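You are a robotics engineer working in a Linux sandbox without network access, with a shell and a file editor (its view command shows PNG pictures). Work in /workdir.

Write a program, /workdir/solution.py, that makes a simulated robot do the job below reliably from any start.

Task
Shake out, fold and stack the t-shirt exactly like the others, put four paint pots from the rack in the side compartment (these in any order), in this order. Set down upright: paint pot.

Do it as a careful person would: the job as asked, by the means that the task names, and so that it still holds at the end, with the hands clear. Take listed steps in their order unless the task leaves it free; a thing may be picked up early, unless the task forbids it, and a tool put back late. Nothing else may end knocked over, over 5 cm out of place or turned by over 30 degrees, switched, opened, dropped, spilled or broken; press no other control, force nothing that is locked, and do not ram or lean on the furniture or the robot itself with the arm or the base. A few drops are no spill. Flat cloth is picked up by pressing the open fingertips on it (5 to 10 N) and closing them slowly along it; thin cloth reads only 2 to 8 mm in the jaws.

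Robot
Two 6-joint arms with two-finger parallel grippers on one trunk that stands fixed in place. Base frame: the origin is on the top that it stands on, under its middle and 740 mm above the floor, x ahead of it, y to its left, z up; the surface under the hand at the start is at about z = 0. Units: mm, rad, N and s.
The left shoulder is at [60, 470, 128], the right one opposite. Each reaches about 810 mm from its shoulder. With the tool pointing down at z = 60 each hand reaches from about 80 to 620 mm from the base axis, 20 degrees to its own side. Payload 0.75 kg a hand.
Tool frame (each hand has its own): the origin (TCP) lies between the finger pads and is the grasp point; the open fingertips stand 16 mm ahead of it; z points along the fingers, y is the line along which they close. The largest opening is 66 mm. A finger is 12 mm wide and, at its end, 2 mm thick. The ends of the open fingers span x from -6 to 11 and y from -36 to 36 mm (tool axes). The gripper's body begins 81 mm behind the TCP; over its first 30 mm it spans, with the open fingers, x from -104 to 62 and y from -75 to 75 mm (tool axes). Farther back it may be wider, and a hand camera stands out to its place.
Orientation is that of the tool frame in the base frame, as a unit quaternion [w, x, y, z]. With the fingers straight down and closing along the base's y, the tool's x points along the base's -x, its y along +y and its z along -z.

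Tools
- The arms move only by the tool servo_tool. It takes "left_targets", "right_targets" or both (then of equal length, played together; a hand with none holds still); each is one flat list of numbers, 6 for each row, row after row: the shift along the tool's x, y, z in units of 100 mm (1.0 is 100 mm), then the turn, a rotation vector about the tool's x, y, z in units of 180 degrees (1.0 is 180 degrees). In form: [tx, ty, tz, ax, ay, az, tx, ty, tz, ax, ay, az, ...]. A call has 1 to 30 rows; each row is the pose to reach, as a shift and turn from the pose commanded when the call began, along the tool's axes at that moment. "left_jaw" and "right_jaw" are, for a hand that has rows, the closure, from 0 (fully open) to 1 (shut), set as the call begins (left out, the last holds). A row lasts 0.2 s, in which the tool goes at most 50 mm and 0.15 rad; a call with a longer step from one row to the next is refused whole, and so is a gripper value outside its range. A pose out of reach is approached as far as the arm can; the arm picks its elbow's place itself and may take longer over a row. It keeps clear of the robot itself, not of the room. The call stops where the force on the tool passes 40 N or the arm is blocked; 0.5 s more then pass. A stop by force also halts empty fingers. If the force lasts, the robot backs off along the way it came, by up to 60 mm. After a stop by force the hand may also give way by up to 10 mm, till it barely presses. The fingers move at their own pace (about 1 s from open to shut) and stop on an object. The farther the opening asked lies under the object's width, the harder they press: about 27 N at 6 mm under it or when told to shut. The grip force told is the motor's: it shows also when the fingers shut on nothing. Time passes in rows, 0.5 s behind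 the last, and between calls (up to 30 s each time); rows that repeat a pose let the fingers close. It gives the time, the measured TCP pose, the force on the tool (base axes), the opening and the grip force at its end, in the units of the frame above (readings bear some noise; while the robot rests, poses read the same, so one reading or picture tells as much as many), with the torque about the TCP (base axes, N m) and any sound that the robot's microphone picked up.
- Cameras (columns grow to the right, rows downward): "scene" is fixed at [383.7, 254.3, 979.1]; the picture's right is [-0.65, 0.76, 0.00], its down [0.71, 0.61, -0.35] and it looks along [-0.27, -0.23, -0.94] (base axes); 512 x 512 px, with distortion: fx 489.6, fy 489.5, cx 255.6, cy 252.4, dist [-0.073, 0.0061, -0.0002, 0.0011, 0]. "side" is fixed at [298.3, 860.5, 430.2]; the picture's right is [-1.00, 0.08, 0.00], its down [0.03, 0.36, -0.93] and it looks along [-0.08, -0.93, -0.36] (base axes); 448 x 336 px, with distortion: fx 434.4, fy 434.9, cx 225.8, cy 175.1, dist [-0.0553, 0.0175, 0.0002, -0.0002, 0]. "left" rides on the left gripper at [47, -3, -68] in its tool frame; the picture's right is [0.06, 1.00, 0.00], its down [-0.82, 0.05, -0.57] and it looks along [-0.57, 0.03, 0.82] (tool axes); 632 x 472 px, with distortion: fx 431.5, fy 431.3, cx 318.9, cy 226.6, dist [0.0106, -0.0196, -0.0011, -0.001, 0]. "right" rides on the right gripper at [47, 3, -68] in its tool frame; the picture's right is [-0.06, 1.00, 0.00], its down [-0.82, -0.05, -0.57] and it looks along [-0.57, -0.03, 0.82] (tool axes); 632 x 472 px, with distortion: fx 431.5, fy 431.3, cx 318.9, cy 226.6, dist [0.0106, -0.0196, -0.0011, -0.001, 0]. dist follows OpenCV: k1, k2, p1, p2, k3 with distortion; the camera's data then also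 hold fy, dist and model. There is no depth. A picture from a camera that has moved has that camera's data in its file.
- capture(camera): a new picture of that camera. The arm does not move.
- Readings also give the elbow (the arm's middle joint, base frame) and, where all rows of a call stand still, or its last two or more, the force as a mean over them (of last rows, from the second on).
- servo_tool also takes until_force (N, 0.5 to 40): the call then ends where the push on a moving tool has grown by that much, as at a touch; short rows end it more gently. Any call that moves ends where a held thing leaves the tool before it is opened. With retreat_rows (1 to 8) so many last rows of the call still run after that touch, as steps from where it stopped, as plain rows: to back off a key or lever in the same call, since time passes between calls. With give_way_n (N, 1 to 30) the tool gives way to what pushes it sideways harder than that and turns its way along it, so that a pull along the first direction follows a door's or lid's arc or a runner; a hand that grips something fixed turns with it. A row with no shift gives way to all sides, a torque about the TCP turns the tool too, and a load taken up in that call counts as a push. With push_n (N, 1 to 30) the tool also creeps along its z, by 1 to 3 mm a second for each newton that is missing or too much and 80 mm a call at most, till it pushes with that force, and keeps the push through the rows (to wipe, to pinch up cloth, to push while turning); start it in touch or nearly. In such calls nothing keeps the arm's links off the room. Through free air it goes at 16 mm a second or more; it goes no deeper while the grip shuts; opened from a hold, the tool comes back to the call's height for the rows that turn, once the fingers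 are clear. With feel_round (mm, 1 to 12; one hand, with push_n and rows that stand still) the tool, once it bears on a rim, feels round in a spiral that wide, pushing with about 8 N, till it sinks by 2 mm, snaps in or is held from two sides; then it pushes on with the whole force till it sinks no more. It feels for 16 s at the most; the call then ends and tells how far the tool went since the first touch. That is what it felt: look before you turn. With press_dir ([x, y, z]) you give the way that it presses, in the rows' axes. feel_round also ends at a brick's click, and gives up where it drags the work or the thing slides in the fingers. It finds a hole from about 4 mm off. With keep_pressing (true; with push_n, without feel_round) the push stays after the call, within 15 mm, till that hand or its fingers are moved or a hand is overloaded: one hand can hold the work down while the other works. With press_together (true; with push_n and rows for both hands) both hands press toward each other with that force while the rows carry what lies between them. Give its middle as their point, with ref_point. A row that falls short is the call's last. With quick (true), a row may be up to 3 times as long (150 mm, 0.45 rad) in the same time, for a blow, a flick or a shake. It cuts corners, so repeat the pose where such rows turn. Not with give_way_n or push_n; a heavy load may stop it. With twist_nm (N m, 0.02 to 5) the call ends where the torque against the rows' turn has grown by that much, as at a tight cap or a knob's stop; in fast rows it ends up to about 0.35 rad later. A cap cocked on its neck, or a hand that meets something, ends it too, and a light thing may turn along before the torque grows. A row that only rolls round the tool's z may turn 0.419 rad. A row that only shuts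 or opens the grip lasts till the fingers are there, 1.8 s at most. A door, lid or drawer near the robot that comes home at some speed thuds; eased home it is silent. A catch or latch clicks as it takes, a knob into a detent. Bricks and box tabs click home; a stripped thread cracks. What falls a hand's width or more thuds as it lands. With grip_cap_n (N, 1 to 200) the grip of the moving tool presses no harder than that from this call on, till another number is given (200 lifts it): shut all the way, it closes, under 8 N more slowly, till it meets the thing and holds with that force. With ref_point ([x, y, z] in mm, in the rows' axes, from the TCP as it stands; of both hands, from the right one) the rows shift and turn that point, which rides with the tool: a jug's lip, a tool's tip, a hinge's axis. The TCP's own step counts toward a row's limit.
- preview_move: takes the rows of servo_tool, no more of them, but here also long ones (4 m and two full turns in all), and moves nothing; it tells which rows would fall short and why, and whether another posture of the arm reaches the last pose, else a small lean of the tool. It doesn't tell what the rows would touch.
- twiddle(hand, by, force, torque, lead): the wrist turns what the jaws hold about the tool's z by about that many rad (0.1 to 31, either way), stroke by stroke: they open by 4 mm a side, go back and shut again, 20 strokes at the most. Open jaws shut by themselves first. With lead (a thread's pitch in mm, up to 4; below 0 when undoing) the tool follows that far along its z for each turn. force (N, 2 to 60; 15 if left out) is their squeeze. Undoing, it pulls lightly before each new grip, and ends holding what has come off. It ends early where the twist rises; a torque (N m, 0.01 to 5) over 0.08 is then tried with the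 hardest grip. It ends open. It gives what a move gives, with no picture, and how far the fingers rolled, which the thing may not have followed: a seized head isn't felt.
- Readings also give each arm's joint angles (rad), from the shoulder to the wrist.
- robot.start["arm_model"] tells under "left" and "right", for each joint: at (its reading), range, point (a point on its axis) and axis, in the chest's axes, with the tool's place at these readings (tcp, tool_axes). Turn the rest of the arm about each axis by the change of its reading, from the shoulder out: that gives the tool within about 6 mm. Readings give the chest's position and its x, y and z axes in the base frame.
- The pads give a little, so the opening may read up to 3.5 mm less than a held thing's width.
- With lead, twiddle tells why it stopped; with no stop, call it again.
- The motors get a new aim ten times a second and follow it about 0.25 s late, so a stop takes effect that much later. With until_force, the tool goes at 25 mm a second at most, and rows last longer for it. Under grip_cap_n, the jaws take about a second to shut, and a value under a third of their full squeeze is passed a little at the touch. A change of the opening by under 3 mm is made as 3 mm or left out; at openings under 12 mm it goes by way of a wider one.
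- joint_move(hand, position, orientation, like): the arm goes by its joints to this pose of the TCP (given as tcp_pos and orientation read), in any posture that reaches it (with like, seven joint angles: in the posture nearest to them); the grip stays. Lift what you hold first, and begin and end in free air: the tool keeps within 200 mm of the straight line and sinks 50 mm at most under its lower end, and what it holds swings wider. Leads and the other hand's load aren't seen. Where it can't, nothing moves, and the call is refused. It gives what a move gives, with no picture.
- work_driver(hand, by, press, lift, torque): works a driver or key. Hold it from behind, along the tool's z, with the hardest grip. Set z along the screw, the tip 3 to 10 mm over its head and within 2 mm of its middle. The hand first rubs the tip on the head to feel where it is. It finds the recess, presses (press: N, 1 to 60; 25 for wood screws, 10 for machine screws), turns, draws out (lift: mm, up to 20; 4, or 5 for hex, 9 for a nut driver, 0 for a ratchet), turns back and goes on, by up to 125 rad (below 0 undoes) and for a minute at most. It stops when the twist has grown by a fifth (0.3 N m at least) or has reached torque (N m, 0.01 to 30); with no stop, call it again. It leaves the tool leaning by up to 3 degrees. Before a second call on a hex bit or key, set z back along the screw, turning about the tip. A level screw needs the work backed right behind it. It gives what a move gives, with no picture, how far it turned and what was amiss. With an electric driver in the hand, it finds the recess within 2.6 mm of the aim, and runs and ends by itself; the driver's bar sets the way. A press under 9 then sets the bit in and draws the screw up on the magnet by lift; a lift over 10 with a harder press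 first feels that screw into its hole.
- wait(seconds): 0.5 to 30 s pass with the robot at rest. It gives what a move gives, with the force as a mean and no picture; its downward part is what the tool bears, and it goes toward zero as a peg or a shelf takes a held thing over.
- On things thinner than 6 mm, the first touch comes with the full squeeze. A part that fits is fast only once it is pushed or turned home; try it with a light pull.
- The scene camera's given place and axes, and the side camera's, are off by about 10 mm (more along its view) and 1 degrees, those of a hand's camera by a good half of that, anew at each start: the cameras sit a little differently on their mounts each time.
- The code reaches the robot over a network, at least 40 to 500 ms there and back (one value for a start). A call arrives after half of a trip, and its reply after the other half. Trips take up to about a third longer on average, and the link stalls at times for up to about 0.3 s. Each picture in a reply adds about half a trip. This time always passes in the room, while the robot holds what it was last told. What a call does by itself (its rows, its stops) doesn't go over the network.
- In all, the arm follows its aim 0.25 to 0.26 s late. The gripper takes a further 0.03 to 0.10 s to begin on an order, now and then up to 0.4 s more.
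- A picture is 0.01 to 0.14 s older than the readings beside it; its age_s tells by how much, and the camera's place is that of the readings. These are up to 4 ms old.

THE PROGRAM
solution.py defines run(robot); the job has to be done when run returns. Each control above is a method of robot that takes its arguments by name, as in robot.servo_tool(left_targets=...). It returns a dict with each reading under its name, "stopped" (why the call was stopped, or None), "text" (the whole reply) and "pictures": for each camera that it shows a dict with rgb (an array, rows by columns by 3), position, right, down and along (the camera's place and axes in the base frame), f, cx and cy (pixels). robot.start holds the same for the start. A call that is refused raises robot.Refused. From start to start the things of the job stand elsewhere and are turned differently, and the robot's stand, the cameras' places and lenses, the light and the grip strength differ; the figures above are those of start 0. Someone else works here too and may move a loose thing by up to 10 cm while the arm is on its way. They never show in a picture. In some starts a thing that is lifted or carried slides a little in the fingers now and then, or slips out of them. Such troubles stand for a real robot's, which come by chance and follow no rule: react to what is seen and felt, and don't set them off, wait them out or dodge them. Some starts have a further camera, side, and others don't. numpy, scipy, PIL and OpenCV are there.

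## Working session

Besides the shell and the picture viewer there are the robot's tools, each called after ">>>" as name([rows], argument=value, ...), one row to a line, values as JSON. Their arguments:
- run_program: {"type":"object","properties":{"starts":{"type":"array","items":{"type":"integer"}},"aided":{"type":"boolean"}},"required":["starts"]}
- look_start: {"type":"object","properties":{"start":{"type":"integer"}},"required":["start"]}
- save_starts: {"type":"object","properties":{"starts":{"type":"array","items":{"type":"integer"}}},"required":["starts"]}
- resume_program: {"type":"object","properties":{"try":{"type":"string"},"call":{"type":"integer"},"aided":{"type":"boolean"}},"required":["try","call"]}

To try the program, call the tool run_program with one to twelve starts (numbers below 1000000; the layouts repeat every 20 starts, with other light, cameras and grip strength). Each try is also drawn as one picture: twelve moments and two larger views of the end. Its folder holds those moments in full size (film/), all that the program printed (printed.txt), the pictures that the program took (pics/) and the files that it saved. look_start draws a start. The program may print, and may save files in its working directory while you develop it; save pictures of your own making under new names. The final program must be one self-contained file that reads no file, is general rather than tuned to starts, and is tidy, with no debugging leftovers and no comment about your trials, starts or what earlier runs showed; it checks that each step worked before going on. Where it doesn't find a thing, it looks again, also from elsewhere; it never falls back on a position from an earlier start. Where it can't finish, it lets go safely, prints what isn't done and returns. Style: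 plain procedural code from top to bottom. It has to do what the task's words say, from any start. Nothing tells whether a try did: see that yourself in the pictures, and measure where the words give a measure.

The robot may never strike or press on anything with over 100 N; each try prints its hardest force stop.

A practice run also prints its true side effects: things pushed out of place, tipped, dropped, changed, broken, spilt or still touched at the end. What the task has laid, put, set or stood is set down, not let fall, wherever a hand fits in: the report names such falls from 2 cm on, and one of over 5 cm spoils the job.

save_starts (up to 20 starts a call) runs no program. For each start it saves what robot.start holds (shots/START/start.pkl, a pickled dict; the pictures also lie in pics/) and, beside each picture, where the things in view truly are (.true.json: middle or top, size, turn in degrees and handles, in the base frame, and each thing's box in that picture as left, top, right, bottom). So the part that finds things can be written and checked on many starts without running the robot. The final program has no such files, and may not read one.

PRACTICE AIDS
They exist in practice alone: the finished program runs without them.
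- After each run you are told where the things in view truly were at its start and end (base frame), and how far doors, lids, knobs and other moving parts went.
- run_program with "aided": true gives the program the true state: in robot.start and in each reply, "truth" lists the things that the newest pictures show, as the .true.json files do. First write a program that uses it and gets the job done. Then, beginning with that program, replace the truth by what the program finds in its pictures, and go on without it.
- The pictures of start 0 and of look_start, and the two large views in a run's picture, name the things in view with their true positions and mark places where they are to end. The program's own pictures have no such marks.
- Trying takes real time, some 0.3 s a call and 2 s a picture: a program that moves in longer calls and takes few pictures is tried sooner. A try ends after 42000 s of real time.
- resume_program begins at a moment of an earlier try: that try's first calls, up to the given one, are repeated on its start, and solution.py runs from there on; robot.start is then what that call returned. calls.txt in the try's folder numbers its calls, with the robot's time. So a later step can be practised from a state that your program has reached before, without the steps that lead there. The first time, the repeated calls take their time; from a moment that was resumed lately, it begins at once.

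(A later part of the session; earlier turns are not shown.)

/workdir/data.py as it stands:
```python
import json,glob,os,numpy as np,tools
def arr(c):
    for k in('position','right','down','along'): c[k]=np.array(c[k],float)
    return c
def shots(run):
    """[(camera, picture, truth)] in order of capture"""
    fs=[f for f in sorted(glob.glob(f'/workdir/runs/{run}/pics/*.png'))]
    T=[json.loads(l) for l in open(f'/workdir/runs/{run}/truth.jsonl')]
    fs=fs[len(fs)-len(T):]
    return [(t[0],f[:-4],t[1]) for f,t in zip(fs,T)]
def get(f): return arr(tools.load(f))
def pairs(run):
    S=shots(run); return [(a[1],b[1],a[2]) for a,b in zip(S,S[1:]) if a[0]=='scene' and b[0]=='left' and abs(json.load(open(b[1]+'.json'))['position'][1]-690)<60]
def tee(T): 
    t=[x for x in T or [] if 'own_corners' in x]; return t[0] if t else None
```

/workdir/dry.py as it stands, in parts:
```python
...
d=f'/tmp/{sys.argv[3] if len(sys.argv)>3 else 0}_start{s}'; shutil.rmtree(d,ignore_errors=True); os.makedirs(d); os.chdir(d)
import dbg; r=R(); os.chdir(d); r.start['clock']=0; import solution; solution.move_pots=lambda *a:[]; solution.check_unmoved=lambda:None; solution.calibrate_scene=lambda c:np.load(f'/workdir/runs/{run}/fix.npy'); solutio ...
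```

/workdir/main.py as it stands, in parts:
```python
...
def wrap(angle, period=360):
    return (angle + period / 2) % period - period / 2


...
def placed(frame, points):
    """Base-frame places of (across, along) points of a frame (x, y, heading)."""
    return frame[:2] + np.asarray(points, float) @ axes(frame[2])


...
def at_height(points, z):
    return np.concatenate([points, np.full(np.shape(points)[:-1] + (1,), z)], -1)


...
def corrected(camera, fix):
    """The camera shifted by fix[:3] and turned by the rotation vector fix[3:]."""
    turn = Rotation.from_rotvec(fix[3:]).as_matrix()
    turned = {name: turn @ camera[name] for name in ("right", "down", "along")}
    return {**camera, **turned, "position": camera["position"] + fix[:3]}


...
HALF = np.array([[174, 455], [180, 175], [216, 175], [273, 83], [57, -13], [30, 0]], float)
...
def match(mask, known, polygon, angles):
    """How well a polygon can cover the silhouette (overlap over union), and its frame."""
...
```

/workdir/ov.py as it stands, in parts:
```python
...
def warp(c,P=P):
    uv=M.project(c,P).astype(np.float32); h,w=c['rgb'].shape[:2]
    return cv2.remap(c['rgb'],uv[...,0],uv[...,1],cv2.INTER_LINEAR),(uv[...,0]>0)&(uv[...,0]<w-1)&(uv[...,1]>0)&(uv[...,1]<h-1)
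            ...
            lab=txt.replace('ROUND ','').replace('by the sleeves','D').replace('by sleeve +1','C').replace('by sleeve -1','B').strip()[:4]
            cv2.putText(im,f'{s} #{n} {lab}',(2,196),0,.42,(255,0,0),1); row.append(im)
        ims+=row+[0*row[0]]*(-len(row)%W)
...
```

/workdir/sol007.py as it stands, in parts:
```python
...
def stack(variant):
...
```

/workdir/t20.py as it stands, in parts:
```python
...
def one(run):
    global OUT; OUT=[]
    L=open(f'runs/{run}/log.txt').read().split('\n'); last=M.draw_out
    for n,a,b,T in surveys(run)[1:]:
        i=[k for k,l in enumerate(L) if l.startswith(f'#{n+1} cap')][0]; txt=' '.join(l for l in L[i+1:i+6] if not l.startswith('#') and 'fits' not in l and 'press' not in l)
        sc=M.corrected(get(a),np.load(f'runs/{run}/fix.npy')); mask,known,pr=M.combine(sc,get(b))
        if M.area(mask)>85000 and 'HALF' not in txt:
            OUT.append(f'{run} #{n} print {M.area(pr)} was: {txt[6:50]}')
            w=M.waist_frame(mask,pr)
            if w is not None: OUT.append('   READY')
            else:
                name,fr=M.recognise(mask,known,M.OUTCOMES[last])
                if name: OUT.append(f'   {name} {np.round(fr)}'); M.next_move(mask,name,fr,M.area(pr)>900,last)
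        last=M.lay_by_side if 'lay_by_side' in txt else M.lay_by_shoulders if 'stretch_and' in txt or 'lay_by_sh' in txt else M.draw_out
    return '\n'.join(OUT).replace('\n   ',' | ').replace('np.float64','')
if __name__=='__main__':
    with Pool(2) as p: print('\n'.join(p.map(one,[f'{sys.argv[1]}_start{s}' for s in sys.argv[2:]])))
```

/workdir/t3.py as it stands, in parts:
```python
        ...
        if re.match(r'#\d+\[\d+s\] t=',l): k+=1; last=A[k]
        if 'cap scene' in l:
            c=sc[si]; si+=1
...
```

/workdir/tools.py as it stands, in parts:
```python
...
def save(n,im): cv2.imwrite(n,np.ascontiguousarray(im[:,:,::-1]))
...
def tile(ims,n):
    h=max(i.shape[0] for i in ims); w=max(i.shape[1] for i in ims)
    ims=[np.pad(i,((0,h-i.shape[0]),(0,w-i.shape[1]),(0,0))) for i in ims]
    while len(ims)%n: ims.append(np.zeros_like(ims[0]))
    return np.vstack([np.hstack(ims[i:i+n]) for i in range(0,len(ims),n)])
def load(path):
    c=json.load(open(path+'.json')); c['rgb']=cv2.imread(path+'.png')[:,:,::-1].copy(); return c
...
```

>>> run_program(starts=[32,33,34,35,36,37,38,39,40,41,42,43], aided=true)

```text
start 32: the program ran to its end; ended at 332 s after 176 calls; force stops 0; side effects: none; picture: runs/033_start32/film.png
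truly, at the start (base frame, mm): teal t-shirt middle [324.0, 346.0, 30.0], its own corners (two of the hem, then the upper outer ends) [[386.0, 396.0, 2.0], [307.0, 371.0, 5.0], [262.0, 406.0, 1.0], [428.0, 338.0, 1.0]], the middle of its top edge [246.0, 281.0, 9.0], 17% lying open; paint pot middle [158.0, 5.0, 30.0], turned 91.0 degrees; side compartment top [362.0, -4.0, 4.0], turned 94.0 degrees; paint pot middle [160.0, -115.0, 30.0], turned 91.0 degrees; paint pot middle [160.0, -175.0, 30.0], turned 91.0 degrees; paint pot middle [159.0, -55.0, 30.0], turned 91.0 degrees; folded t-shirt middle [379.0, -175.0, 35.0], turned 95.0 degrees; gift box middle [371.0, -129.0, 15.0], turned 94.0 degrees; folded t-shirt middle [369.0, -181.0, 14.0], turned 94.0 degrees; rack middle [159.0, -85.0, 5.0], turned 91.0 degrees
truly, at the end (base frame, mm): teal t-shirt middle [394.0, -165.0, 59.0], its own corners (two of the hem, then the upper outer ends) [[281.0, -184.0, 47.0], [269.0, -101.0, 56.0], [396.0, -172.0, 53.0], [379.0, -121.0, 47.0]], the middle of its top edge [279.0, -181.0, 58.0], 27% lying open; paint pot middle [158.0, 5.0, 30.0], turned 91.0 degrees; side compartment top [361.0, -8.0, 4.0], turned 94.0 degrees; paint pot middle [160.0, -115.0, 30.0], turned 91.0 degrees; paint pot middle [160.0, -175.0, 30.0], turned 91.0 degrees; paint pot middle [159.0, -55.0, 30.0], turned 91.0 degrees; folded t-shirt middle [377.0, -179.0, 35.0], turned 95.0 degrees; folded t-shirt middle [367.0, -185.0, 14.0], turned 93.0 degrees; gift box middle [370.0, -133.0, 15.0], turned 94.0 degrees

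start 33: the program ran to its end; ended at 384 s after 206 calls; force stops 0; side effects: none; picture: runs/033_start33/film.png
truly, at the start (base frame, mm): teal t-shirt middle [325.0, 335.0, 30.0], its own corners (two of the hem, then the upper outer ends) [[362.0, 264.0, 2.0], [353.0, 346.0, 5.0], [396.0, 384.0, 1.0], [296.0, 235.0, 1.0]], the middle of its top edge [277.0, 424.0, 9.0], 18% lying open; paint pot middle [163.0, 6.0, 30.0], turned 85.0 degrees; side compartment top [365.0, 5.0, 4.0], turned 90.0 degrees; paint pot middle [149.0, -173.0, 30.0], turned 85.0 degrees; paint pot middle [154.0, -114.0, 30.0], turned 85.0 degrees; paint pot middle [159.0, -54.0, 30.0], turned 85.0 degrees; folded t-shirt middle [369.0, -167.0, 35.0], turned 91.0 degrees; gift box middle [365.0, -120.0, 15.0], turned 90.0 degrees; folded t-shirt middle [363.0, -169.0, 14.0], turned 89.0 degrees; rack middle [156.0, -84.0, 5.0], turned 85.0 degrees
truly, at the end (base frame, mm): teal t-shirt middle [383.0, -171.0, 58.0], its own corners (two of the hem, then the upper outer ends) [[264.0, -162.0, 56.0], [249.0, -106.0, 45.0], [374.0, -205.0, 54.0], [420.0, -133.0, 46.0]], the middle of its top edge [266.0, -191.0, 62.0], 28% lying open; paint pot middle [163.0, 6.0, 30.0], turned 85.0 degrees; side compartment top [365.0, 5.0, 4.0], turned 90.0 degrees; paint pot middle [149.0, -173.0, 30.0], turned 85.0 degrees; paint pot middle [154.0, -114.0, 30.0], turned 85.0 degrees; paint pot middle [159.0, -54.0, 30.0], turned 85.0 degrees; folded t-shirt middle [369.0, -167.0, 35.0], turned 91.0 degrees; folded t-shirt middle [363.0, -169.0, 14.0], turned 89.0 degrees; gift box middle [365.0, -121.0, 15.0], turned 90.0 degrees

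start 34: the program ran to its end; ended at 426 s after 239 calls; force stops 0; side effects: gift box was pushed out of place; picture: runs/033_start34/film.png
truly, at the start (base frame, mm): teal t-shirt middle [315.0, 345.0, 30.0], its own corners (two of the hem, then the upper outer ends) [[278.0, 416.0, 2.0], [287.0, 333.0, 5.0], [244.0, 296.0, 1.0], [344.0, 445.0, 1.0]], the middle of its top edge [364.0, 256.0, 9.0], 17% lying open; paint pot middle [151.0, -190.0, 30.0], turned 92.0 degrees; side compartment top [385.0, -10.0, 4.0], turned 83.0 degrees; paint pot middle [144.0, -10.0, 30.0], turned 92.0 degrees; paint pot middle [149.0, -130.0, 30.0], turned 92.0 degrees; paint pot middle [146.0, -70.0, 30.0], turned 92.0 degrees; folded t-shirt middle [369.0, -182.0, 35.0], turned 84.0 degrees; gift box middle [371.0, -135.0, 15.0], turned 83.0 degrees; folded t-shirt middle [363.0, -178.0, 14.0], turned 83.0 degrees; rack middle [148.0, -100.0, 5.0], turned 92.0 degrees
truly, at the end (base frame, mm): teal t-shirt middle [451.0, 298.0, 12.0], its own corners (two of the hem, then the upper outer ends) [[268.0, 461.0, 2.0], [467.0, 568.0, 10.0], [421.0, 270.0, 1.0], [456.0, 140.0, 3.0]], the middle of its top edge [484.0, 71.0, 28.0], 47% lying open; paint pot middle [122.0, -361.0, 16.0], turned -121.0 degrees; side compartment top [503.0, 16.0, 4.0], turned 105.0 degrees; paint pot middle [143.0, -15.0, 30.0], turned 92.0 degrees; paint pot middle [408.0, -297.0, 16.0], turned 173.0 degrees; paint pot middle [146.0, -75.0, 30.0], turned 95.0 degrees; gift box middle [534.0, -106.0, 15.0], turned 105.0 degrees; folded t-shirt middle [536.0, -176.0, 35.0], turned 100.0 degrees; folded t-shirt middle [526.0, -182.0, 14.0], turned 100.0 degrees;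 rack middle [147.0, -105.0, 5.0], turned 92.0 degrees

start 35: the program ran to its end; ended at 299 s after 152 calls; force stops 0; side effects: none; picture: runs/033_start35/film.png
truly, at the start (base frame, mm): teal t-shirt middle [327.0, 339.0, 30.0], its own corners (two of the hem, then the upper outer ends) [[396.0, 297.0, 2.0], [345.0, 363.0, 5.0], [361.0, 418.0, 1.0], [355.0, 238.0, 1.0]], the middle of its top edge [239.0, 389.0, 9.0], 17% lying open; paint pot middle [143.0, -188.0, 30.0], turned 84.0 degrees; side compartment top [367.0, -26.0, 4.0], turned 90.0 degrees; paint pot middle [156.0, -69.0, 30.0], turned 84.0 degrees; paint pot middle [163.0, -9.0, 30.0], turned 84.0 degrees; paint pot middle [150.0, -129.0, 30.0], turned 84.0 degrees; folded t-shirt middle [371.0, -198.0, 35.0], turned 91.0 degrees; gift box middle [368.0, -151.0, 15.0], turned 90.0 degrees; folded t-shirt middle [365.0, -200.0, 14.0], turned 90.0 degrees; rack middle [153.0, -99.0, 5.0], turned 84.0 degrees
truly, at the end (base frame, mm): teal t-shirt middle [399.0, -200.0, 60.0], its own corners (two of the hem, then the upper outer ends) [[316.0, -191.0, 47.0], [338.0, -185.0, 53.0], [418.0, -221.0, 57.0], [378.0, -178.0, 47.0]], the middle of its top edge [276.0, -171.0, 65.0], 28% lying open; paint pot middle [143.0, -188.0, 30.0], turned 84.0 degrees; side compartment top [367.0, -26.0, 4.0], turned 90.0 degrees; paint pot middle [156.0, -69.0, 30.0], turned 84.0 degrees; paint pot middle [163.0, -9.0, 30.0], turned 84.0 degrees; paint pot middle [150.0, -129.0, 30.0], turned 84.0 degrees; folded t-shirt middle [372.0, -198.0, 35.0], turned 91.0 degrees; folded t-shirt middle [365.0, -200.0, 14.0], turned 89.0 degrees; gift box middle [368.0, -151.0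, 15.0], turned 90.0 degrees; rack middle [153.0, -99.0, 5.0], turned 84.0 degrees

start 36: the program ran to its end; ended at 448 s after 230 calls; force stops 0; side effects: none; picture: runs/033_start36/film.png
truly, at the start (base frame, mm): teal t-shirt middle [326.0, 343.0, 30.0], its own corners (two of the hem, then the upper outer ends) [[404.0, 361.0, 2.0], [322.0, 374.0, 5.0], [296.0, 425.0, 1.0], [416.0, 291.0, 1.0]], the middle of its top edge [228.0, 319.0, 9.0], 18% lying open; paint pot middle [164.0, -191.0, 30.0], turned 92.0 degrees; side compartment top [363.0, 3.0, 4.0], turned 94.0 degrees; paint pot middle [158.0, -11.0, 30.0], turned 92.0 degrees; paint pot middle [160.0, -71.0, 30.0], turned 92.0 degrees; paint pot middle [162.0, -131.0, 30.0], turned 92.0 degrees; folded t-shirt middle [378.0, -168.0, 35.0], turned 94.0 degrees; gift box middle [371.0, -122.0, 15.0], turned 94.0 degrees; folded t-shirt middle [368.0, -173.0, 14.0], turned 93.0 degrees; rack middle [161.0, -101.0, 5.0], turned 92.0 degrees
truly, at the end (base frame, mm): teal t-shirt middle [323.0, 288.0, 8.0], its own corners (two of the hem, then the upper outer ends) [[474.0, 444.0, 2.0], [430.0, 110.0, 5.0], [311.0, 117.0, 1.0], [369.0, 476.0, 1.0]], the middle of its top edge [436.0, 271.0, 11.0], 54% lying open; paint pot middle [164.0, -191.0, 30.0], turned 92.0 degrees; side compartment top [354.0, -6.0, 4.0], turned 95.0 degrees; paint pot middle [158.0, -11.0, 30.0], turned 92.0 degrees; paint pot middle [160.0, -71.0, 30.0], turned 92.0 degrees; paint pot middle [162.0, -131.0, 30.0], turned 92.0 degrees; rack middle [161.0, -101.0, 5.0], turned 92.0 degrees; gift box middle [365.0, -130.0, 15.0], turned 95.0 degrees; folded t-shirt middle [373.0, -177.0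, 35.0], turned 95.0 degrees; folded t-shirt middle [363.0, -183.0, 14.0], turned 94.0 degrees

start 37: the program ran to its end; ended at 283 s after 139 calls; force stops 0; side effects: none; picture: runs/033_start37/film.png
truly, at the start (base frame, mm): teal t-shirt middle [322.0, 346.0, 30.0], its own corners (two of the hem, then the upper outer ends) [[371.0, 410.0, 2.0], [300.0, 367.0, 5.0], [248.0, 390.0, 1.0], [426.0, 363.0, 1.0]], the middle of its top edge [262.0, 265.0, 9.0], 18% lying open; paint pot middle [155.0, -50.0, 30.0], turned 90.0 degrees; side compartment top [355.0, 1.0, 4.0], turned 92.0 degrees; paint pot middle [155.0, -170.0, 30.0], turned 90.0 degrees; paint pot middle [155.0, 10.0, 30.0], turned 90.0 degrees; paint pot middle [155.0, -110.0, 30.0], turned 90.0 degrees; folded t-shirt middle [364.0, -171.0, 35.0], turned 92.0 degrees; gift box middle [359.0, -125.0, 15.0], turned 92.0 degrees; folded t-shirt middle [356.0, -175.0, 14.0], turned 91.0 degrees; rack middle [155.0, -80.0, 5.0], turned 90.0 degrees
truly, at the end (base frame, mm): teal t-shirt middle [355.0, -163.0, 62.0], its own corners (two of the hem, then the upper outer ends) [[254.0, -132.0, 47.0], [278.0, -166.0, 59.0], [364.0, -186.0, 61.0], [314.0, -111.0, 46.0]], the middle of its top edge [234.0, -162.0, 46.0], 25% lying open; paint pot middle [155.0, -50.0, 30.0], turned 90.0 degrees; side compartment top [354.0, -2.0, 4.0], turned 92.0 degrees; paint pot middle [155.0, -170.0, 30.0], turned 90.0 degrees; paint pot middle [155.0, 10.0, 30.0], turned 90.0 degrees; paint pot middle [155.0, -110.0, 30.0], turned 90.0 degrees; folded t-shirt middle [362.0, -174.0, 35.0], turned 92.0 degrees; folded t-shirt middle [354.0, -178.0, 14.0], turned 91.0 degrees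; gift box middle [357.0, -128.0, 15.0], turned 92.0 degrees

start 38: the program ran to its end; ended at 441 s after 237 calls; force stops 0; side effects: none; picture: runs/033_start38/film.png
truly, at the start (base frame, mm): teal t-shirt middle [313.0, 339.0, 30.0], its own corners (two of the hem, then the upper outer ends) [[235.0, 356.0, 2.0], [304.0, 310.0, 5.0], [306.0, 253.0, 1.0], [254.0, 425.0, 1.0]], the middle of its top edge [413.0, 319.0, 9.0], 18% lying open; paint pot middle [139.0, -170.0, 30.0], turned 87.0 degrees; side compartment top [366.0, -2.0, 4.0], turned 89.0 degrees; paint pot middle [145.0, -50.0, 30.0], turned 87.0 degrees; paint pot middle [148.0, 10.0, 30.0], turned 87.0 degrees; paint pot middle [142.0, -110.0, 30.0], turned 87.0 degrees; gift box middle [363.0, -127.0, 15.0], turned 89.0 degrees; folded t-shirt middle [366.0, -174.0, 35.0], turned 89.0 degrees; rack middle [144.0, -80.0, 5.0], turned 87.0 degrees; folded t-shirt middle [360.0, -174.0, 14.0], turned 88.0 degrees
truly, at the end (base frame, mm): teal t-shirt middle [431.0, 305.0, 9.0], its own corners (two of the hem, then the upper outer ends) [[435.0, 598.0, 18.0], [309.0, 368.0, 6.0], [506.0, 54.0, 21.0], [225.0, 351.0, 3.0]], the middle of its top edge [391.0, 125.0, 2.0], 51% lying open; paint pot middle [139.0, -170.0, 30.0], turned 87.0 degrees; side compartment top [367.0, 0.0, 4.0], turned 89.0 degrees; paint pot middle [145.0, -50.0, 30.0], turned 87.0 degrees; paint pot middle [148.0, 10.0, 30.0], turned 87.0 degrees; paint pot middle [142.0, -110.0, 30.0], turned 87.0 degrees; gift box middle [364.0, -125.0, 15.0], turned 89.0 degrees; folded t-shirt middle [367.0, -172.0, 35.0], turned 89.0 degrees; folded t-shirt middle [361.0, -173.0, 14.0],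 turned 88.0 degrees; rack middle [144.0, -80.0, 5.0], turned 87.0 degrees

start 39: the program ran to its end; ended at 437 s after 265 calls; force stops 2, the hardest at 67 N; side effects: gift box was pushed out of place; tee pile was pushed out of place; tee pile was pushed out of place; gift box is still touched; gift box was dropped, not set down; picture: runs/033_start39/film.png
truly, at the start (base frame, mm): teal t-shirt middle [323.0, 334.0, 30.0], its own corners (two of the hem, then the upper outer ends) [[336.0, 255.0, 2.0], [354.0, 336.0, 5.0], [406.0, 358.0, 1.0], [264.0, 247.0, 1.0]], the middle of its top edge [305.0, 434.0, 9.0], 18% lying open; paint pot middle [142.0, -129.0, 30.0], turned 88.0 degrees; side compartment top [351.0, -6.0, 4.0], turned 91.0 degrees; paint pot middle [144.0, -69.0, 30.0], turned 88.0 degrees; paint pot middle [147.0, -9.0, 30.0], turned 88.0 degrees; paint pot middle [140.0, -189.0, 30.0], turned 88.0 degrees; folded t-shirt middle [356.0, -178.0, 35.0], turned 91.0 degrees; gift box middle [352.0, -131.0, 15.0], turned 91.0 degrees; folded t-shirt middle [350.0, -180.0, 14.0], turned 90.0 degrees; rack middle [143.0, -99.0, 5.0], turned 88.0 degrees
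truly, at the end (base frame, mm): teal t-shirt middle [292.0, 231.0, 41.0], its own corners (two of the hem, then the upper outer ends) [[232.0, 255.0, 1.0], [226.0, 189.0, 18.0], [283.0, 195.0, 87.0], [360.0, 159.0, 6.0]], the middle of its top edge [316.0, 176.0, 48.0], 13% lying open; paint pot middle [121.0, -122.0, 30.0], turned 81.0 degrees; side compartment top [255.0, 631.0, 49.0], turned 108.0 degrees; paint pot middle [132.0, -63.0, 30.0], turned 80.0 degrees; paint pot middle [143.0, -4.0, 30.0], turned 80.0 degrees; paint pot middle [110.0, -181.0, 30.0], turned 84.0 degrees; gift box middle [296.0, 513.0, 59.0], turned 108.0 degrees; folded t-shirt middle [330.0, 450.0, 52.0], turned 104.0 degrees; folded t-shirt middle [553.0, 534.0, 13.0], turned 135.0 degrees

start 40: the program ran to its end; ended at 275 s after 137 calls; force stops 0; side effects: none; picture: runs/033_start40/film.png
truly, at the start (base frame, mm): teal t-shirt middle [325.0, 336.0, 30.0], its own corners (two of the hem, then the upper outer ends) [[371.0, 270.0, 2.0], [352.0, 351.0, 5.0], [390.0, 394.0, 1.0], [310.0, 232.0, 1.0]], the middle of its top edge [266.0, 418.0, 9.0], 18% lying open; paint pot middle [151.0, -168.0, 30.0], turned 85.0 degrees; side compartment top [376.0, -11.0, 4.0], turned 88.0 degrees; paint pot middle [166.0, 12.0, 30.0], turned 85.0 degrees; paint pot middle [161.0, -48.0, 30.0], turned 85.0 degrees; paint pot middle [156.0, -108.0, 30.0], turned 85.0 degrees; folded t-shirt middle [374.0, -183.0, 35.0], turned 89.0 degrees; gift box middle [372.0, -136.0, 15.0], turned 88.0 degrees; folded t-shirt middle [368.0, -183.0, 14.0], turned 87.0 degrees; rack middle [158.0, -78.0, 5.0], turned 85.0 degrees
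truly, at the end (base frame, mm): teal t-shirt middle [385.0, -173.0, 58.0], its own corners (two of the hem, then the upper outer ends) [[260.0, -171.0, 47.0], [274.0, -103.0, 47.0], [407.0, -192.0, 53.0], [346.0, -136.0, 47.0]], the middle of its top edge [270.0, -159.0, 64.0], 28% lying open; paint pot middle [151.0, -168.0, 30.0], turned 85.0 degrees; side compartment top [376.0, -11.0, 4.0], turned 88.0 degrees; paint pot middle [166.0, 12.0, 30.0], turned 85.0 degrees; paint pot middle [161.0, -48.0, 30.0], turned 85.0 degrees; paint pot middle [156.0, -108.0, 30.0], turned 85.0 degrees; folded t-shirt middle [374.0, -183.0, 35.0], turned 89.0 degrees; folded t-shirt middle [368.0, -183.0, 14.0], turned 87.0 degrees; gift box middle [372.0, -136.0, 15.0], turned 88.0 degrees

start 41: the program ran to its end; ended at 279 s after 142 calls; force stops 0; side effects: none; picture: runs/033_start41/film.png
truly, at the start (base frame, mm): teal t-shirt middle [315.0, 335.0, 30.0], its own corners (two of the hem, then the upper outer ends) [[244.0, 298.0, 2.0], [327.0, 307.0, 5.0], [364.0, 264.0, 1.0], [215.0, 364.0, 1.0]], the middle of its top edge [404.0, 383.0, 9.0], 17% lying open; paint pot middle [140.0, -189.0, 30.0], turned 91.0 degrees; side compartment top [371.0, -31.0, 4.0], turned 90.0 degrees; paint pot middle [136.0, -9.0, 30.0], turned 91.0 degrees; paint pot middle [139.0, -129.0, 30.0], turned 91.0 degrees; paint pot middle [137.0, -69.0, 30.0], turned 91.0 degrees; folded t-shirt middle [374.0, -203.0, 35.0], turned 90.0 degrees; gift box middle [370.0, -156.0, 15.0], turned 90.0 degrees; folded t-shirt middle [368.0, -204.0, 14.0], turned 89.0 degrees; rack middle [138.0, -99.0, 5.0], turned 91.0 degrees
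truly, at the end (base frame, mm): teal t-shirt middle [375.0, -204.0, 61.0], its own corners (two of the hem, then the upper outer ends) [[252.0, -204.0, 51.0], [258.0, -132.0, 46.0], [340.0, -231.0, 54.0], [366.0, -177.0, 54.0]], the middle of its top edge [262.0, -212.0, 64.0], 26% lying open; paint pot middle [140.0, -189.0, 30.0], turned 91.0 degrees; side compartment top [371.0, -31.0, 4.0], turned 90.0 degrees; paint pot middle [136.0, -9.0, 30.0], turned 91.0 degrees; paint pot middle [139.0, -129.0, 30.0], turned 91.0 degrees; paint pot middle [137.0, -69.0, 30.0], turned 91.0 degrees; folded t-shirt middle [374.0, -203.0, 35.0], turned 90.0 degrees; folded t-shirt middle [368.0, -204.0, 14.0], turned 89.0 degrees; gift box middle [370.0, -156.0, 15.0], turned 90.0 degrees

start 42: the program ran to its end; ended at 346 s after 191 calls; force stops 0; side effects: none; picture: runs/033_start42/film.png
truly, at the start (base frame, mm): teal t-shirt middle [324.0, 345.0, 30.0], its own corners (two of the hem, then the upper outer ends) [[391.0, 390.0, 2.0], [310.0, 372.0, 5.0], [268.0, 411.0, 1.0], [427.0, 328.0, 1.0]], the middle of its top edge [241.0, 288.0, 9.0], 17% lying open; paint pot middle [150.0, -110.0, 30.0], turned 89.0 degrees; side compartment top [358.0, -20.0, 4.0], turned 89.0 degrees; paint pot middle [151.0, -50.0, 30.0], turned 89.0 degrees; paint pot middle [148.0, -170.0, 30.0], turned 89.0 degrees; paint pot middle [153.0, 10.0, 30.0], turned 89.0 degrees; gift box middle [356.0, -145.0, 15.0], turned 89.0 degrees; rack middle [150.0, -80.0, 5.0], turned 89.0 degrees; folded t-shirt middle [359.0, -192.0, 35.0], turned 90.0 degrees; folded t-shirt middle [353.0, -193.0, 14.0], turned 88.0 degrees
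truly, at the end (base frame, mm): teal t-shirt middle [350.0, -199.0, 61.0], its own corners (two of the hem, then the upper outer ends) [[236.0, -200.0, 53.0], [238.0, -97.0, 41.0], [307.0, -217.0, 57.0], [338.0, -152.0, 47.0]], the middle of its top edge [237.0, -193.0, 53.0], 26% lying open; paint pot middle [150.0, -110.0, 30.0], turned 89.0 degrees; side compartment top [356.0, -26.0, 4.0], turned 88.0 degrees; paint pot middle [151.0, -50.0, 30.0], turned 89.0 degrees; paint pot middle [148.0, -170.0, 30.0], turned 89.0 degrees; paint pot middle [153.0, 10.0, 30.0], turned 89.0 degrees; folded t-shirt middle [354.0, -198.0, 35.0], turned 89.0 degrees; folded t-shirt middle [348.0, -199.0, 14.0], turned 87.0 degrees; gift box middle [352.0, -152.0, 15.0], turned 88.0 degrees

start 43: the program ran to its end; ended at 252 s after 135 calls; force stops 0; side effects: none; picture: runs/033_start43/film.png
truly, at the start (base frame, mm): teal t-shirt middle [314.0, 343.0, 30.0], its own corners (two of the hem, then the upper outer ends) [[260.0, 403.0, 2.0], [290.0, 325.0, 5.0], [258.0, 278.0, 1.0], [316.0, 448.0, 1.0]], the middle of its top edge [383.0, 269.0, 9.0], 18% lying open; paint pot middle [150.0, -123.0, 30.0], turned 88.0 degrees; side compartment top [370.0, -28.0, 4.0], turned 91.0 degrees; paint pot middle [152.0, -63.0, 30.0], turned 88.0 degrees; paint pot middle [147.0, -182.0, 30.0], turned 88.0 degrees; paint pot middle [155.0, -3.0, 30.0], turned 88.0 degrees; folded t-shirt middle [378.0, -200.0, 35.0], turned 92.0 degrees; gift box middle [373.0, -153.0, 15.0], turned 91.0 degrees; folded t-shirt middle [370.0, -203.0, 14.0], turned 90.0 degrees; rack middle [151.0, -93.0, 5.0], turned 88.0 degrees
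truly, at the end (base frame, mm): teal t-shirt middle [408.0, -192.0, 62.0], its own corners (two of the hem, then the upper outer ends) [[360.0, -154.0, 47.0], [347.0, -189.0, 55.0], [374.0, -210.0, 63.0], [378.0, -168.0, 46.0]], the middle of its top edge [267.0, -203.0, 48.0], 27% lying open; paint pot middle [150.0, -123.0, 30.0], turned 88.0 degrees; side compartment top [370.0, -28.0, 4.0], turned 91.0 degrees; paint pot middle [152.0, -63.0, 30.0], turned 88.0 degrees; paint pot middle [147.0, -182.0, 30.0], turned 88.0 degrees; paint pot middle [155.0, -3.0, 30.0], turned 88.0 degrees; folded t-shirt middle [378.0, -200.0, 35.0], turned 92.0 degrees; folded t-shirt middle [370.0, -203.0, 14.0], turned 90.0 degrees; gift box middle [373.0, -153.0, 15.0], turned 91.0 degrees
```

```bash
cd /workdir && cat > stk.py <<'E'
"""python stk.py RUN starts : half state + stacked views"""
import sys,re,json,glob,subprocess,numpy as np,cv2,os,main as M
from data import *; from tools import tile,save; import ov
MM=1.2; ims=[]
def grid(x0,x1,y0,y1,z):
    X,Y=np.meshgrid(np.arange(x1,x0,-MM),np.arange(y1,y0,-MM),indexing='ij'); return M.at_height(np.stack([X,Y],-1),z)
for s in sys.argv[2:]:
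    run=f'{sys.argv[1]}_start{s}'; L=open(f'runs/{run}/log.txt').read().split('\n'); S=shots(run); N=[json.loads(l)[2] for l in open(f'runs/{run}/truth.jsonl')]
    by=dict(zip(N,S)); fix=np.load(f'runs/{run}/fix.npy')
    for i,l in enumerate(L):
        if not l.startswith('STACKED'): continue
        h=max(k for k in range(i) if L[k].startswith('HALF')); n=[int(re.match(r'#(\d+)',x).group(1)) for x in L[:h] if ' cap scene' in x][-1]
        im=ov.warp(M.corrected(get(by[n][1]),fix),grid(170,520,80,520,6))[0]; cv2.putText(im,f'{s} #{n}',(2,14),0,.5,(255,0,0),1); row=[im]
        n=[int(re.match(r'#(\d+)',x).group(1)) for x in L[i:] if ' cap scene' in x][0]; T=by[n][2]
        p=max([x for x in T if x.get('name',x.get('what'))=='folded t-shirt'] or [x for t in S[:S.index(by[n])] for x in t[2] or [] if x.get('name',x.get('what'))=='folded t-shirt'][-2:],key=lambda x:x['centre'][2]); fr=np.r_[p['centre'][:2],M.wrap(p['yaw'],90)]
        x1,y1=fr[0]+170,fr[1]+150; px=lambda p:(int((y1-p[1])/MM),int((x1-p[0])/MM))
        im=ov.warp(M.corrected(get(by[n][1]),fix),grid(x1-350,x1,y1-300,y1,62))[0]; t=tee(T)
        for m,col in((0,(255,255,0)),(15,(255,0,0))): cv2.polylines(im,[np.int32([px(q) for q in M.placed(fr,(M.PILE_HALF+m)*M.CORNERS)])],True,col,1)
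        if t: cv2.putText(im,f"top {t['top_z']} open {t['lies_open']}",(2,14),0,.45,(255,0,0),1)
        row.append(im); n=[int(re.match(r'#(\d+)',x).group(1)) for x in L[i:] if ' cap right' in x][int(os.environ.get('K',0))]
        row.append(cv2.resize(get(by[n][1])['rgb'][20:400,100:540],(320,291),interpolation=cv2.INTER_AREA))
        ims.append(np.hstack([r[:290] for r in row])[:,:936])
save('v/a.png',np.uint8(np.clip(tile(ims,2 if len(ims)>1 else 1)*1.15,0,255)))
E
python stk.py 033 32 33 35 37 40 41 42 43; cat > sm.sh <<'E'
r=$1; shift
for s in "$@"; do echo "== $s"; grep -E "ROUND|move |SETBACK|HALF|STACKED|P hold|TIMEUP|CHECK|RECOVER" runs/${r}_start$s/log.txt | sed -e 's/ROUND None None area/?/; s/by sleeve +1/C/; s/by sleeve -1/B/; s/ROUND //; s/\.0 print/ p/; s/ *move lay_by_/>/; s/ {.*//; s/\[[-0-9. ]*\] area//' | cut -c1-${C:-150} | tr '\n' '|' | sed 's/|HALF/\nHALF/g; s/|SETBACK/\nSETBACK/g'; echo; done
E
bash sm.sh 033 32 33 34 35 36 37 38 39 40 41 42 43
```

```text
== 32
? 29328 p 20.0|? 70492 p 0.0|? 75220 p 0.0|? 103992 p 9216.0|B  98456 p 5208.0|>side 1|open  131596 p 0.0|>shoulders 1|ready  125932 p 10280.0
HALF [207.7 295.7 175.3] 10520.0 89056.0 346 [-186  172 -214  189 -187  199 -187  169] [222 225 229 235 237 238 242 239 237] -4|  P hold -105 -230 27 7.1 3.2 [220.6 208.4] [409.4 173.8] 194 179|STACKED|
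== 33
? 29680 p 20.0|? 63784 p 4044.0
SETBACK the fingers did not catch the cloth|? 63892 p 0.0|? 68068 p 0.0|B  94872 p 0.0|>side 1|open  131460 p 9532.0|>shoulders -1|ready  131428 p 10604.0
HALF [205.8 320.  172.9] 9764.0 101440.0 364 [-191  195 -222  212 -228  196 -187  165] [250 252 256 258 258 259 257 258 252] 0|  P hold -101 -257 50 4.4 2.1 [213.4 232.4] [420.5 191.4] 194 191|STACKED|
== 34
? 29144 p 976.0|? 52264 p 320.0|? 70424 p 5240.0|C  102804 p 0.0|>shoulders 1
SETBACK the fingers did not catch the cloth|C  103756 p 0.0|>shoulders 1|? 110552 p 0.0|open  114564 p 0.0|>side -1|open  130632 p 0.0|>shoulders 1|? 95000 p 0.0|? 76552 p 0.0|TIMEUP|
== 35
? 29552 p 116.0|? 49300 p 0.0|B  103032 p 8360.0|>side 1|open  129152 p 0.0|>side 1|open  161252 p 10116.0|>shoulders -1|ready  128356 p 10828.0
HALF [205.9 308.8 174.1] 9896.0 94548.0 358 [-181  188 -203  208 -207  194 -191  166] [238 240 242 244 249 251 254 256 255] 27|  P hold -74 -243 50 4.2 3.9 [216.4 221.2] [412.6 213.2] 181 171|STACKED|
== 36
? 29992 p 0.0|? 66944 p 0.0|C  104284 p 0.0|>shoulders 1
SETBACK the fingers did not catch the cloth|C  105716 p 0.0|>shoulders 1|ready  114540 p 8448.0
SETBACK stopped in row 4 (right hand): the held thing left the tool; the commanded pose is now the measured one|? 60160 p 4176.0|? 54044 p 0.0|B  106420 p 0.0|>side 1|open  124636 p 8260.0|>side -1|open  155212 p 8820.0|>shoulders -1|ready  129400 p 10020.0|TIMEUP|
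== 37
? 31080 p 44.0|? 70868 p 8540.0|B  103900 p 2264.0|>side 1|open  157320 p 0.0|>shoulders 1|ready  121944 p 7668.0
HALF [209.2 291.1 175.9] 10432.0 94356.0 357 [-180  186 -222  240 -233  180 -193  145] [210 216 228 243 247 239 248 196 181] 24|  P hold -77 -237 41 5.1 3.2 [222.8 203.9] [414.2 199.2] 187 182|STACKED|
== 38
? 29576 p 44.0|? 63084 p 0.0|? 85028 p 0.0|C  99940 p 0.0|>shoulders 1|? 107824 p 7992.0|? 58580 p 0.0|C  114880 p 1812.0|>shoulders 1|open  115040 p 0.0|>side -1|? 106044 p 0.0|? 97924 p 6416.0|TIMEUP|
== 39
? 30732 p 1032.0|? 60380 p 0.0|? 53712 p 0.0|open  123336 p 0.0|>side -1|open  137500 p 4048.0|>shoulders -1|? 112136 p 8760.0
SETBACK stopped in row 12 (left hand): the arm was blocked (upper arm on something outside); the commanded pose is now the measured one|? 70780 p 5276.0
SETBACK stopped in row 21 (left hand): the force on the tool passed its limit at 67 N (the readings are from after the stop); the commanded pose is no|? 78404 p 5696.0
SETBACK the shirt has been moved|? 88348 p 6200.0
SETBACK stopped in row 22 (left hand): the force on the tool passed its limit at 66 N (the readings are from after the stop); the commanded pose is no|? 88504 p 7196.0
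SETBACK the fingers did not catch the cloth|? 90500 p 8732.0
SETBACK the fingers did not catch the cloth|? 90232 p 9092.0
SETBACK the fingers did not catch the cloth|TIMEUP|
== 40
? 32340 p 708.0|? 51992 p 0.0|C  116384 p 0.0|>shoulders 1|ready  120168 p 10172.0
SETBACK stopped in row 2 (right hand): the held thing left the tool; the commanded pose is now the measured one|ready  114704 p 8596.0
HALF [210.3 299.1 174.7] 9424.0 93568.0 354 [-181  185 -204  201 -207  198 -183  172] [240 240 242 244 246 247 250 249 249] 14|  P hold -87 -245 50 6.2 4.0 [222.5 211.6] [417.9 192.4] 182 173|STACKED|
== 41
? 29360 p 32.0|? 46552 p 20.0|B  116036 p 9536.0|>side 1|open  149556 p 0.0|>shoulders 1|ready  120116 p 8788.0
SETBACK stopped in row 2 (right hand): the held thing left the tool; the commanded pose is now the measured one|ready  117188 p 7724.0
HALF [203.4 296.5 173.4] 10652.0 95792.0 351 [-184  181 -252  216 -210  196 -168  179] [234 237 240 244 242 244 244 242 243] 2|  P hold -99 -240 48 5.0 2.3 [212.3 208.9] [402.7 173.9] 184 177|STACKED|
== 42
? 30152 p 0.0|? 56908 p 0.0|? 77316 p 0.0|C  106720 p 2296.0|>shoulders 1|open  124592 p 0.0|>side -1|open  153620 p 0.0|>shoulders 1|ready  130336 p 8148.0
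HALF [210.4 294.9 173.4] 10696.0 94196.0 346 [-182  185 -242  230 -218  190 -169  173] [229 234 237 247 238 241 239 234 234] -2|  P hold -103 -237 42 7.0 2.6 [220.3 207.2] [408.3 168.4] 184 178|STACKED|
== 43
? 29332 p 20.0|? 62036 p 5072.0|B  99660 p 4160.0|>side 1|open  169212 p 0.0|>shoulders 1|ready  131184 p 7276.0
HALF [208.4 294.8 174.2] 10528.0 90916.0 355 [-180  192 -194  218 -208  193 -188  161] [210 215 230 249 241 240 240 241 220] 6|  P hold -95 -232 32 4.2 3.6 [218.8 207.4] [408.8 179.1] 188 180|STACKED|
```

View /workdir/v/a.png

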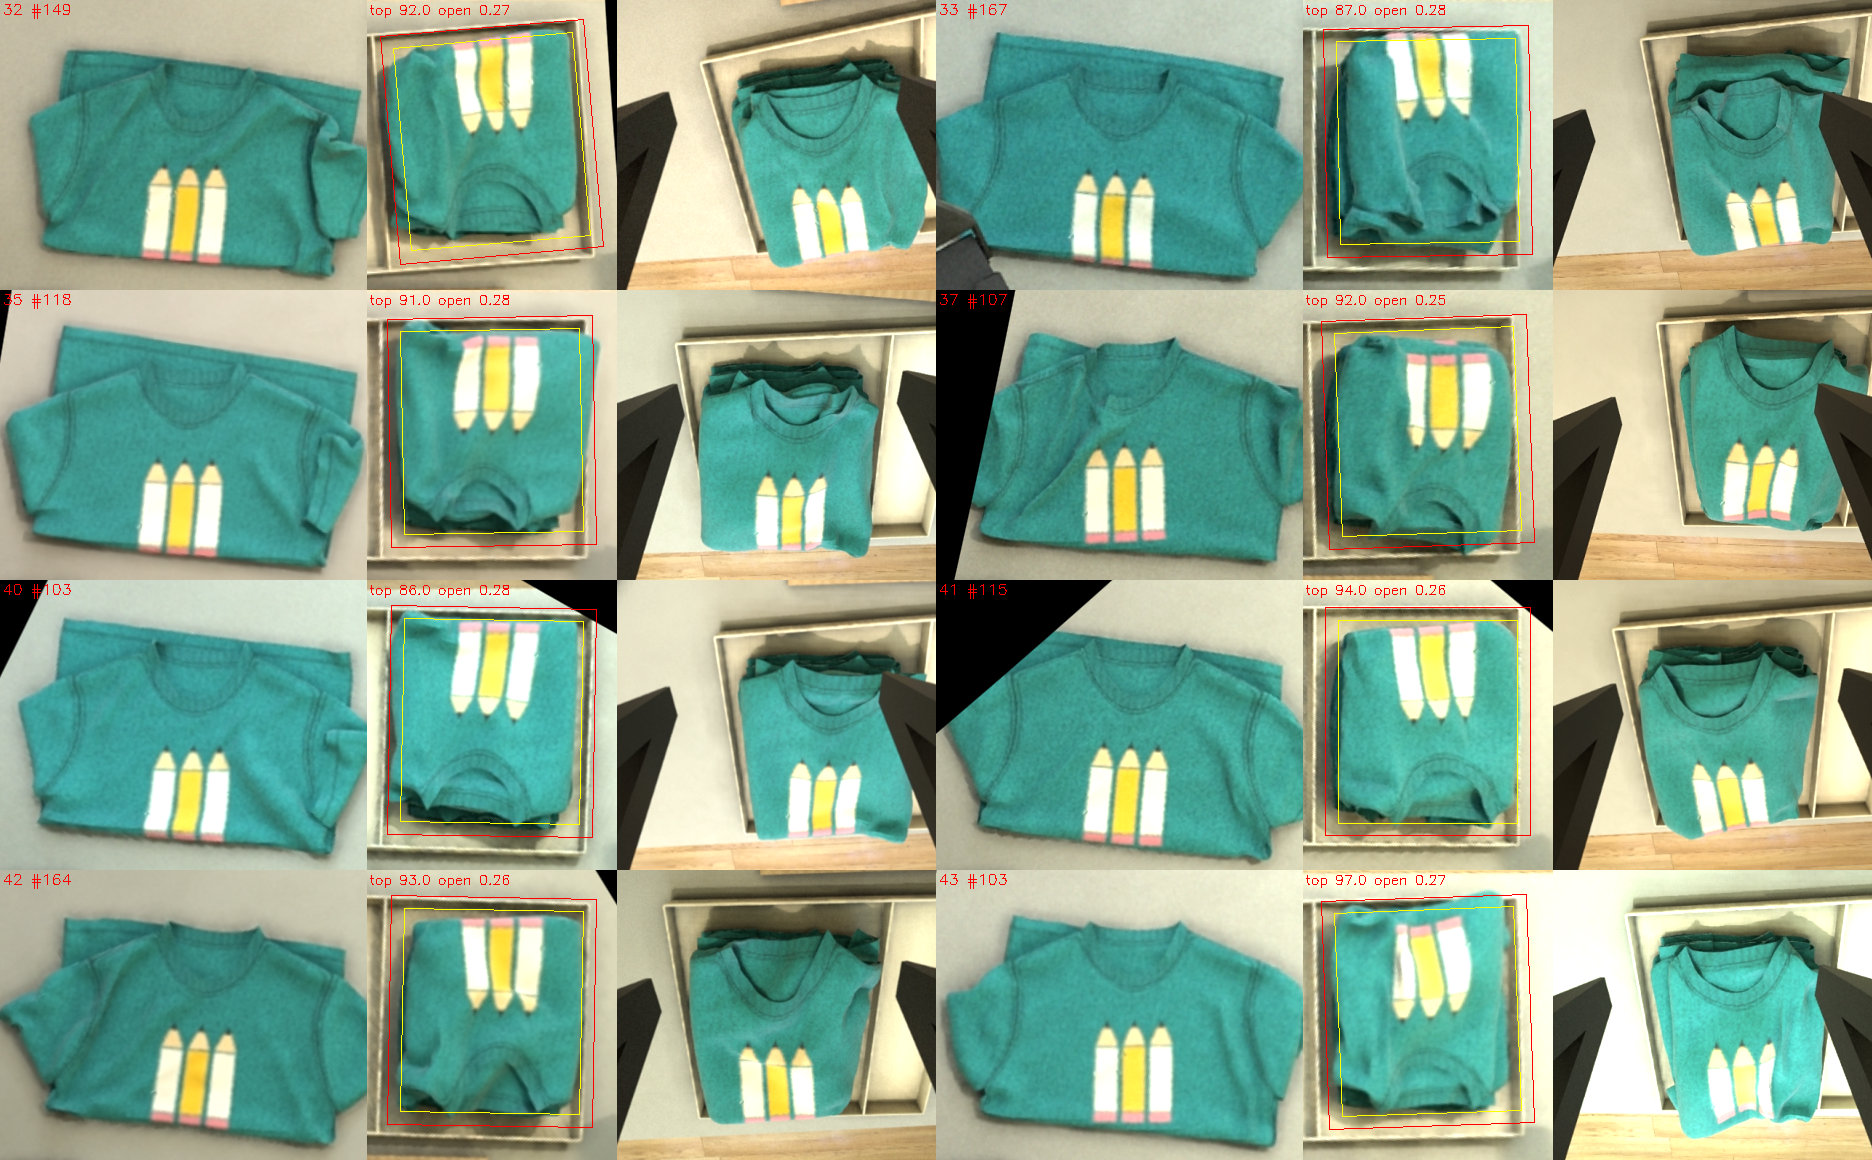

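```bash
cd /workdir && W=9 python ov.py 033 34 36 38 39 40 41
```

```text
(no output)
```

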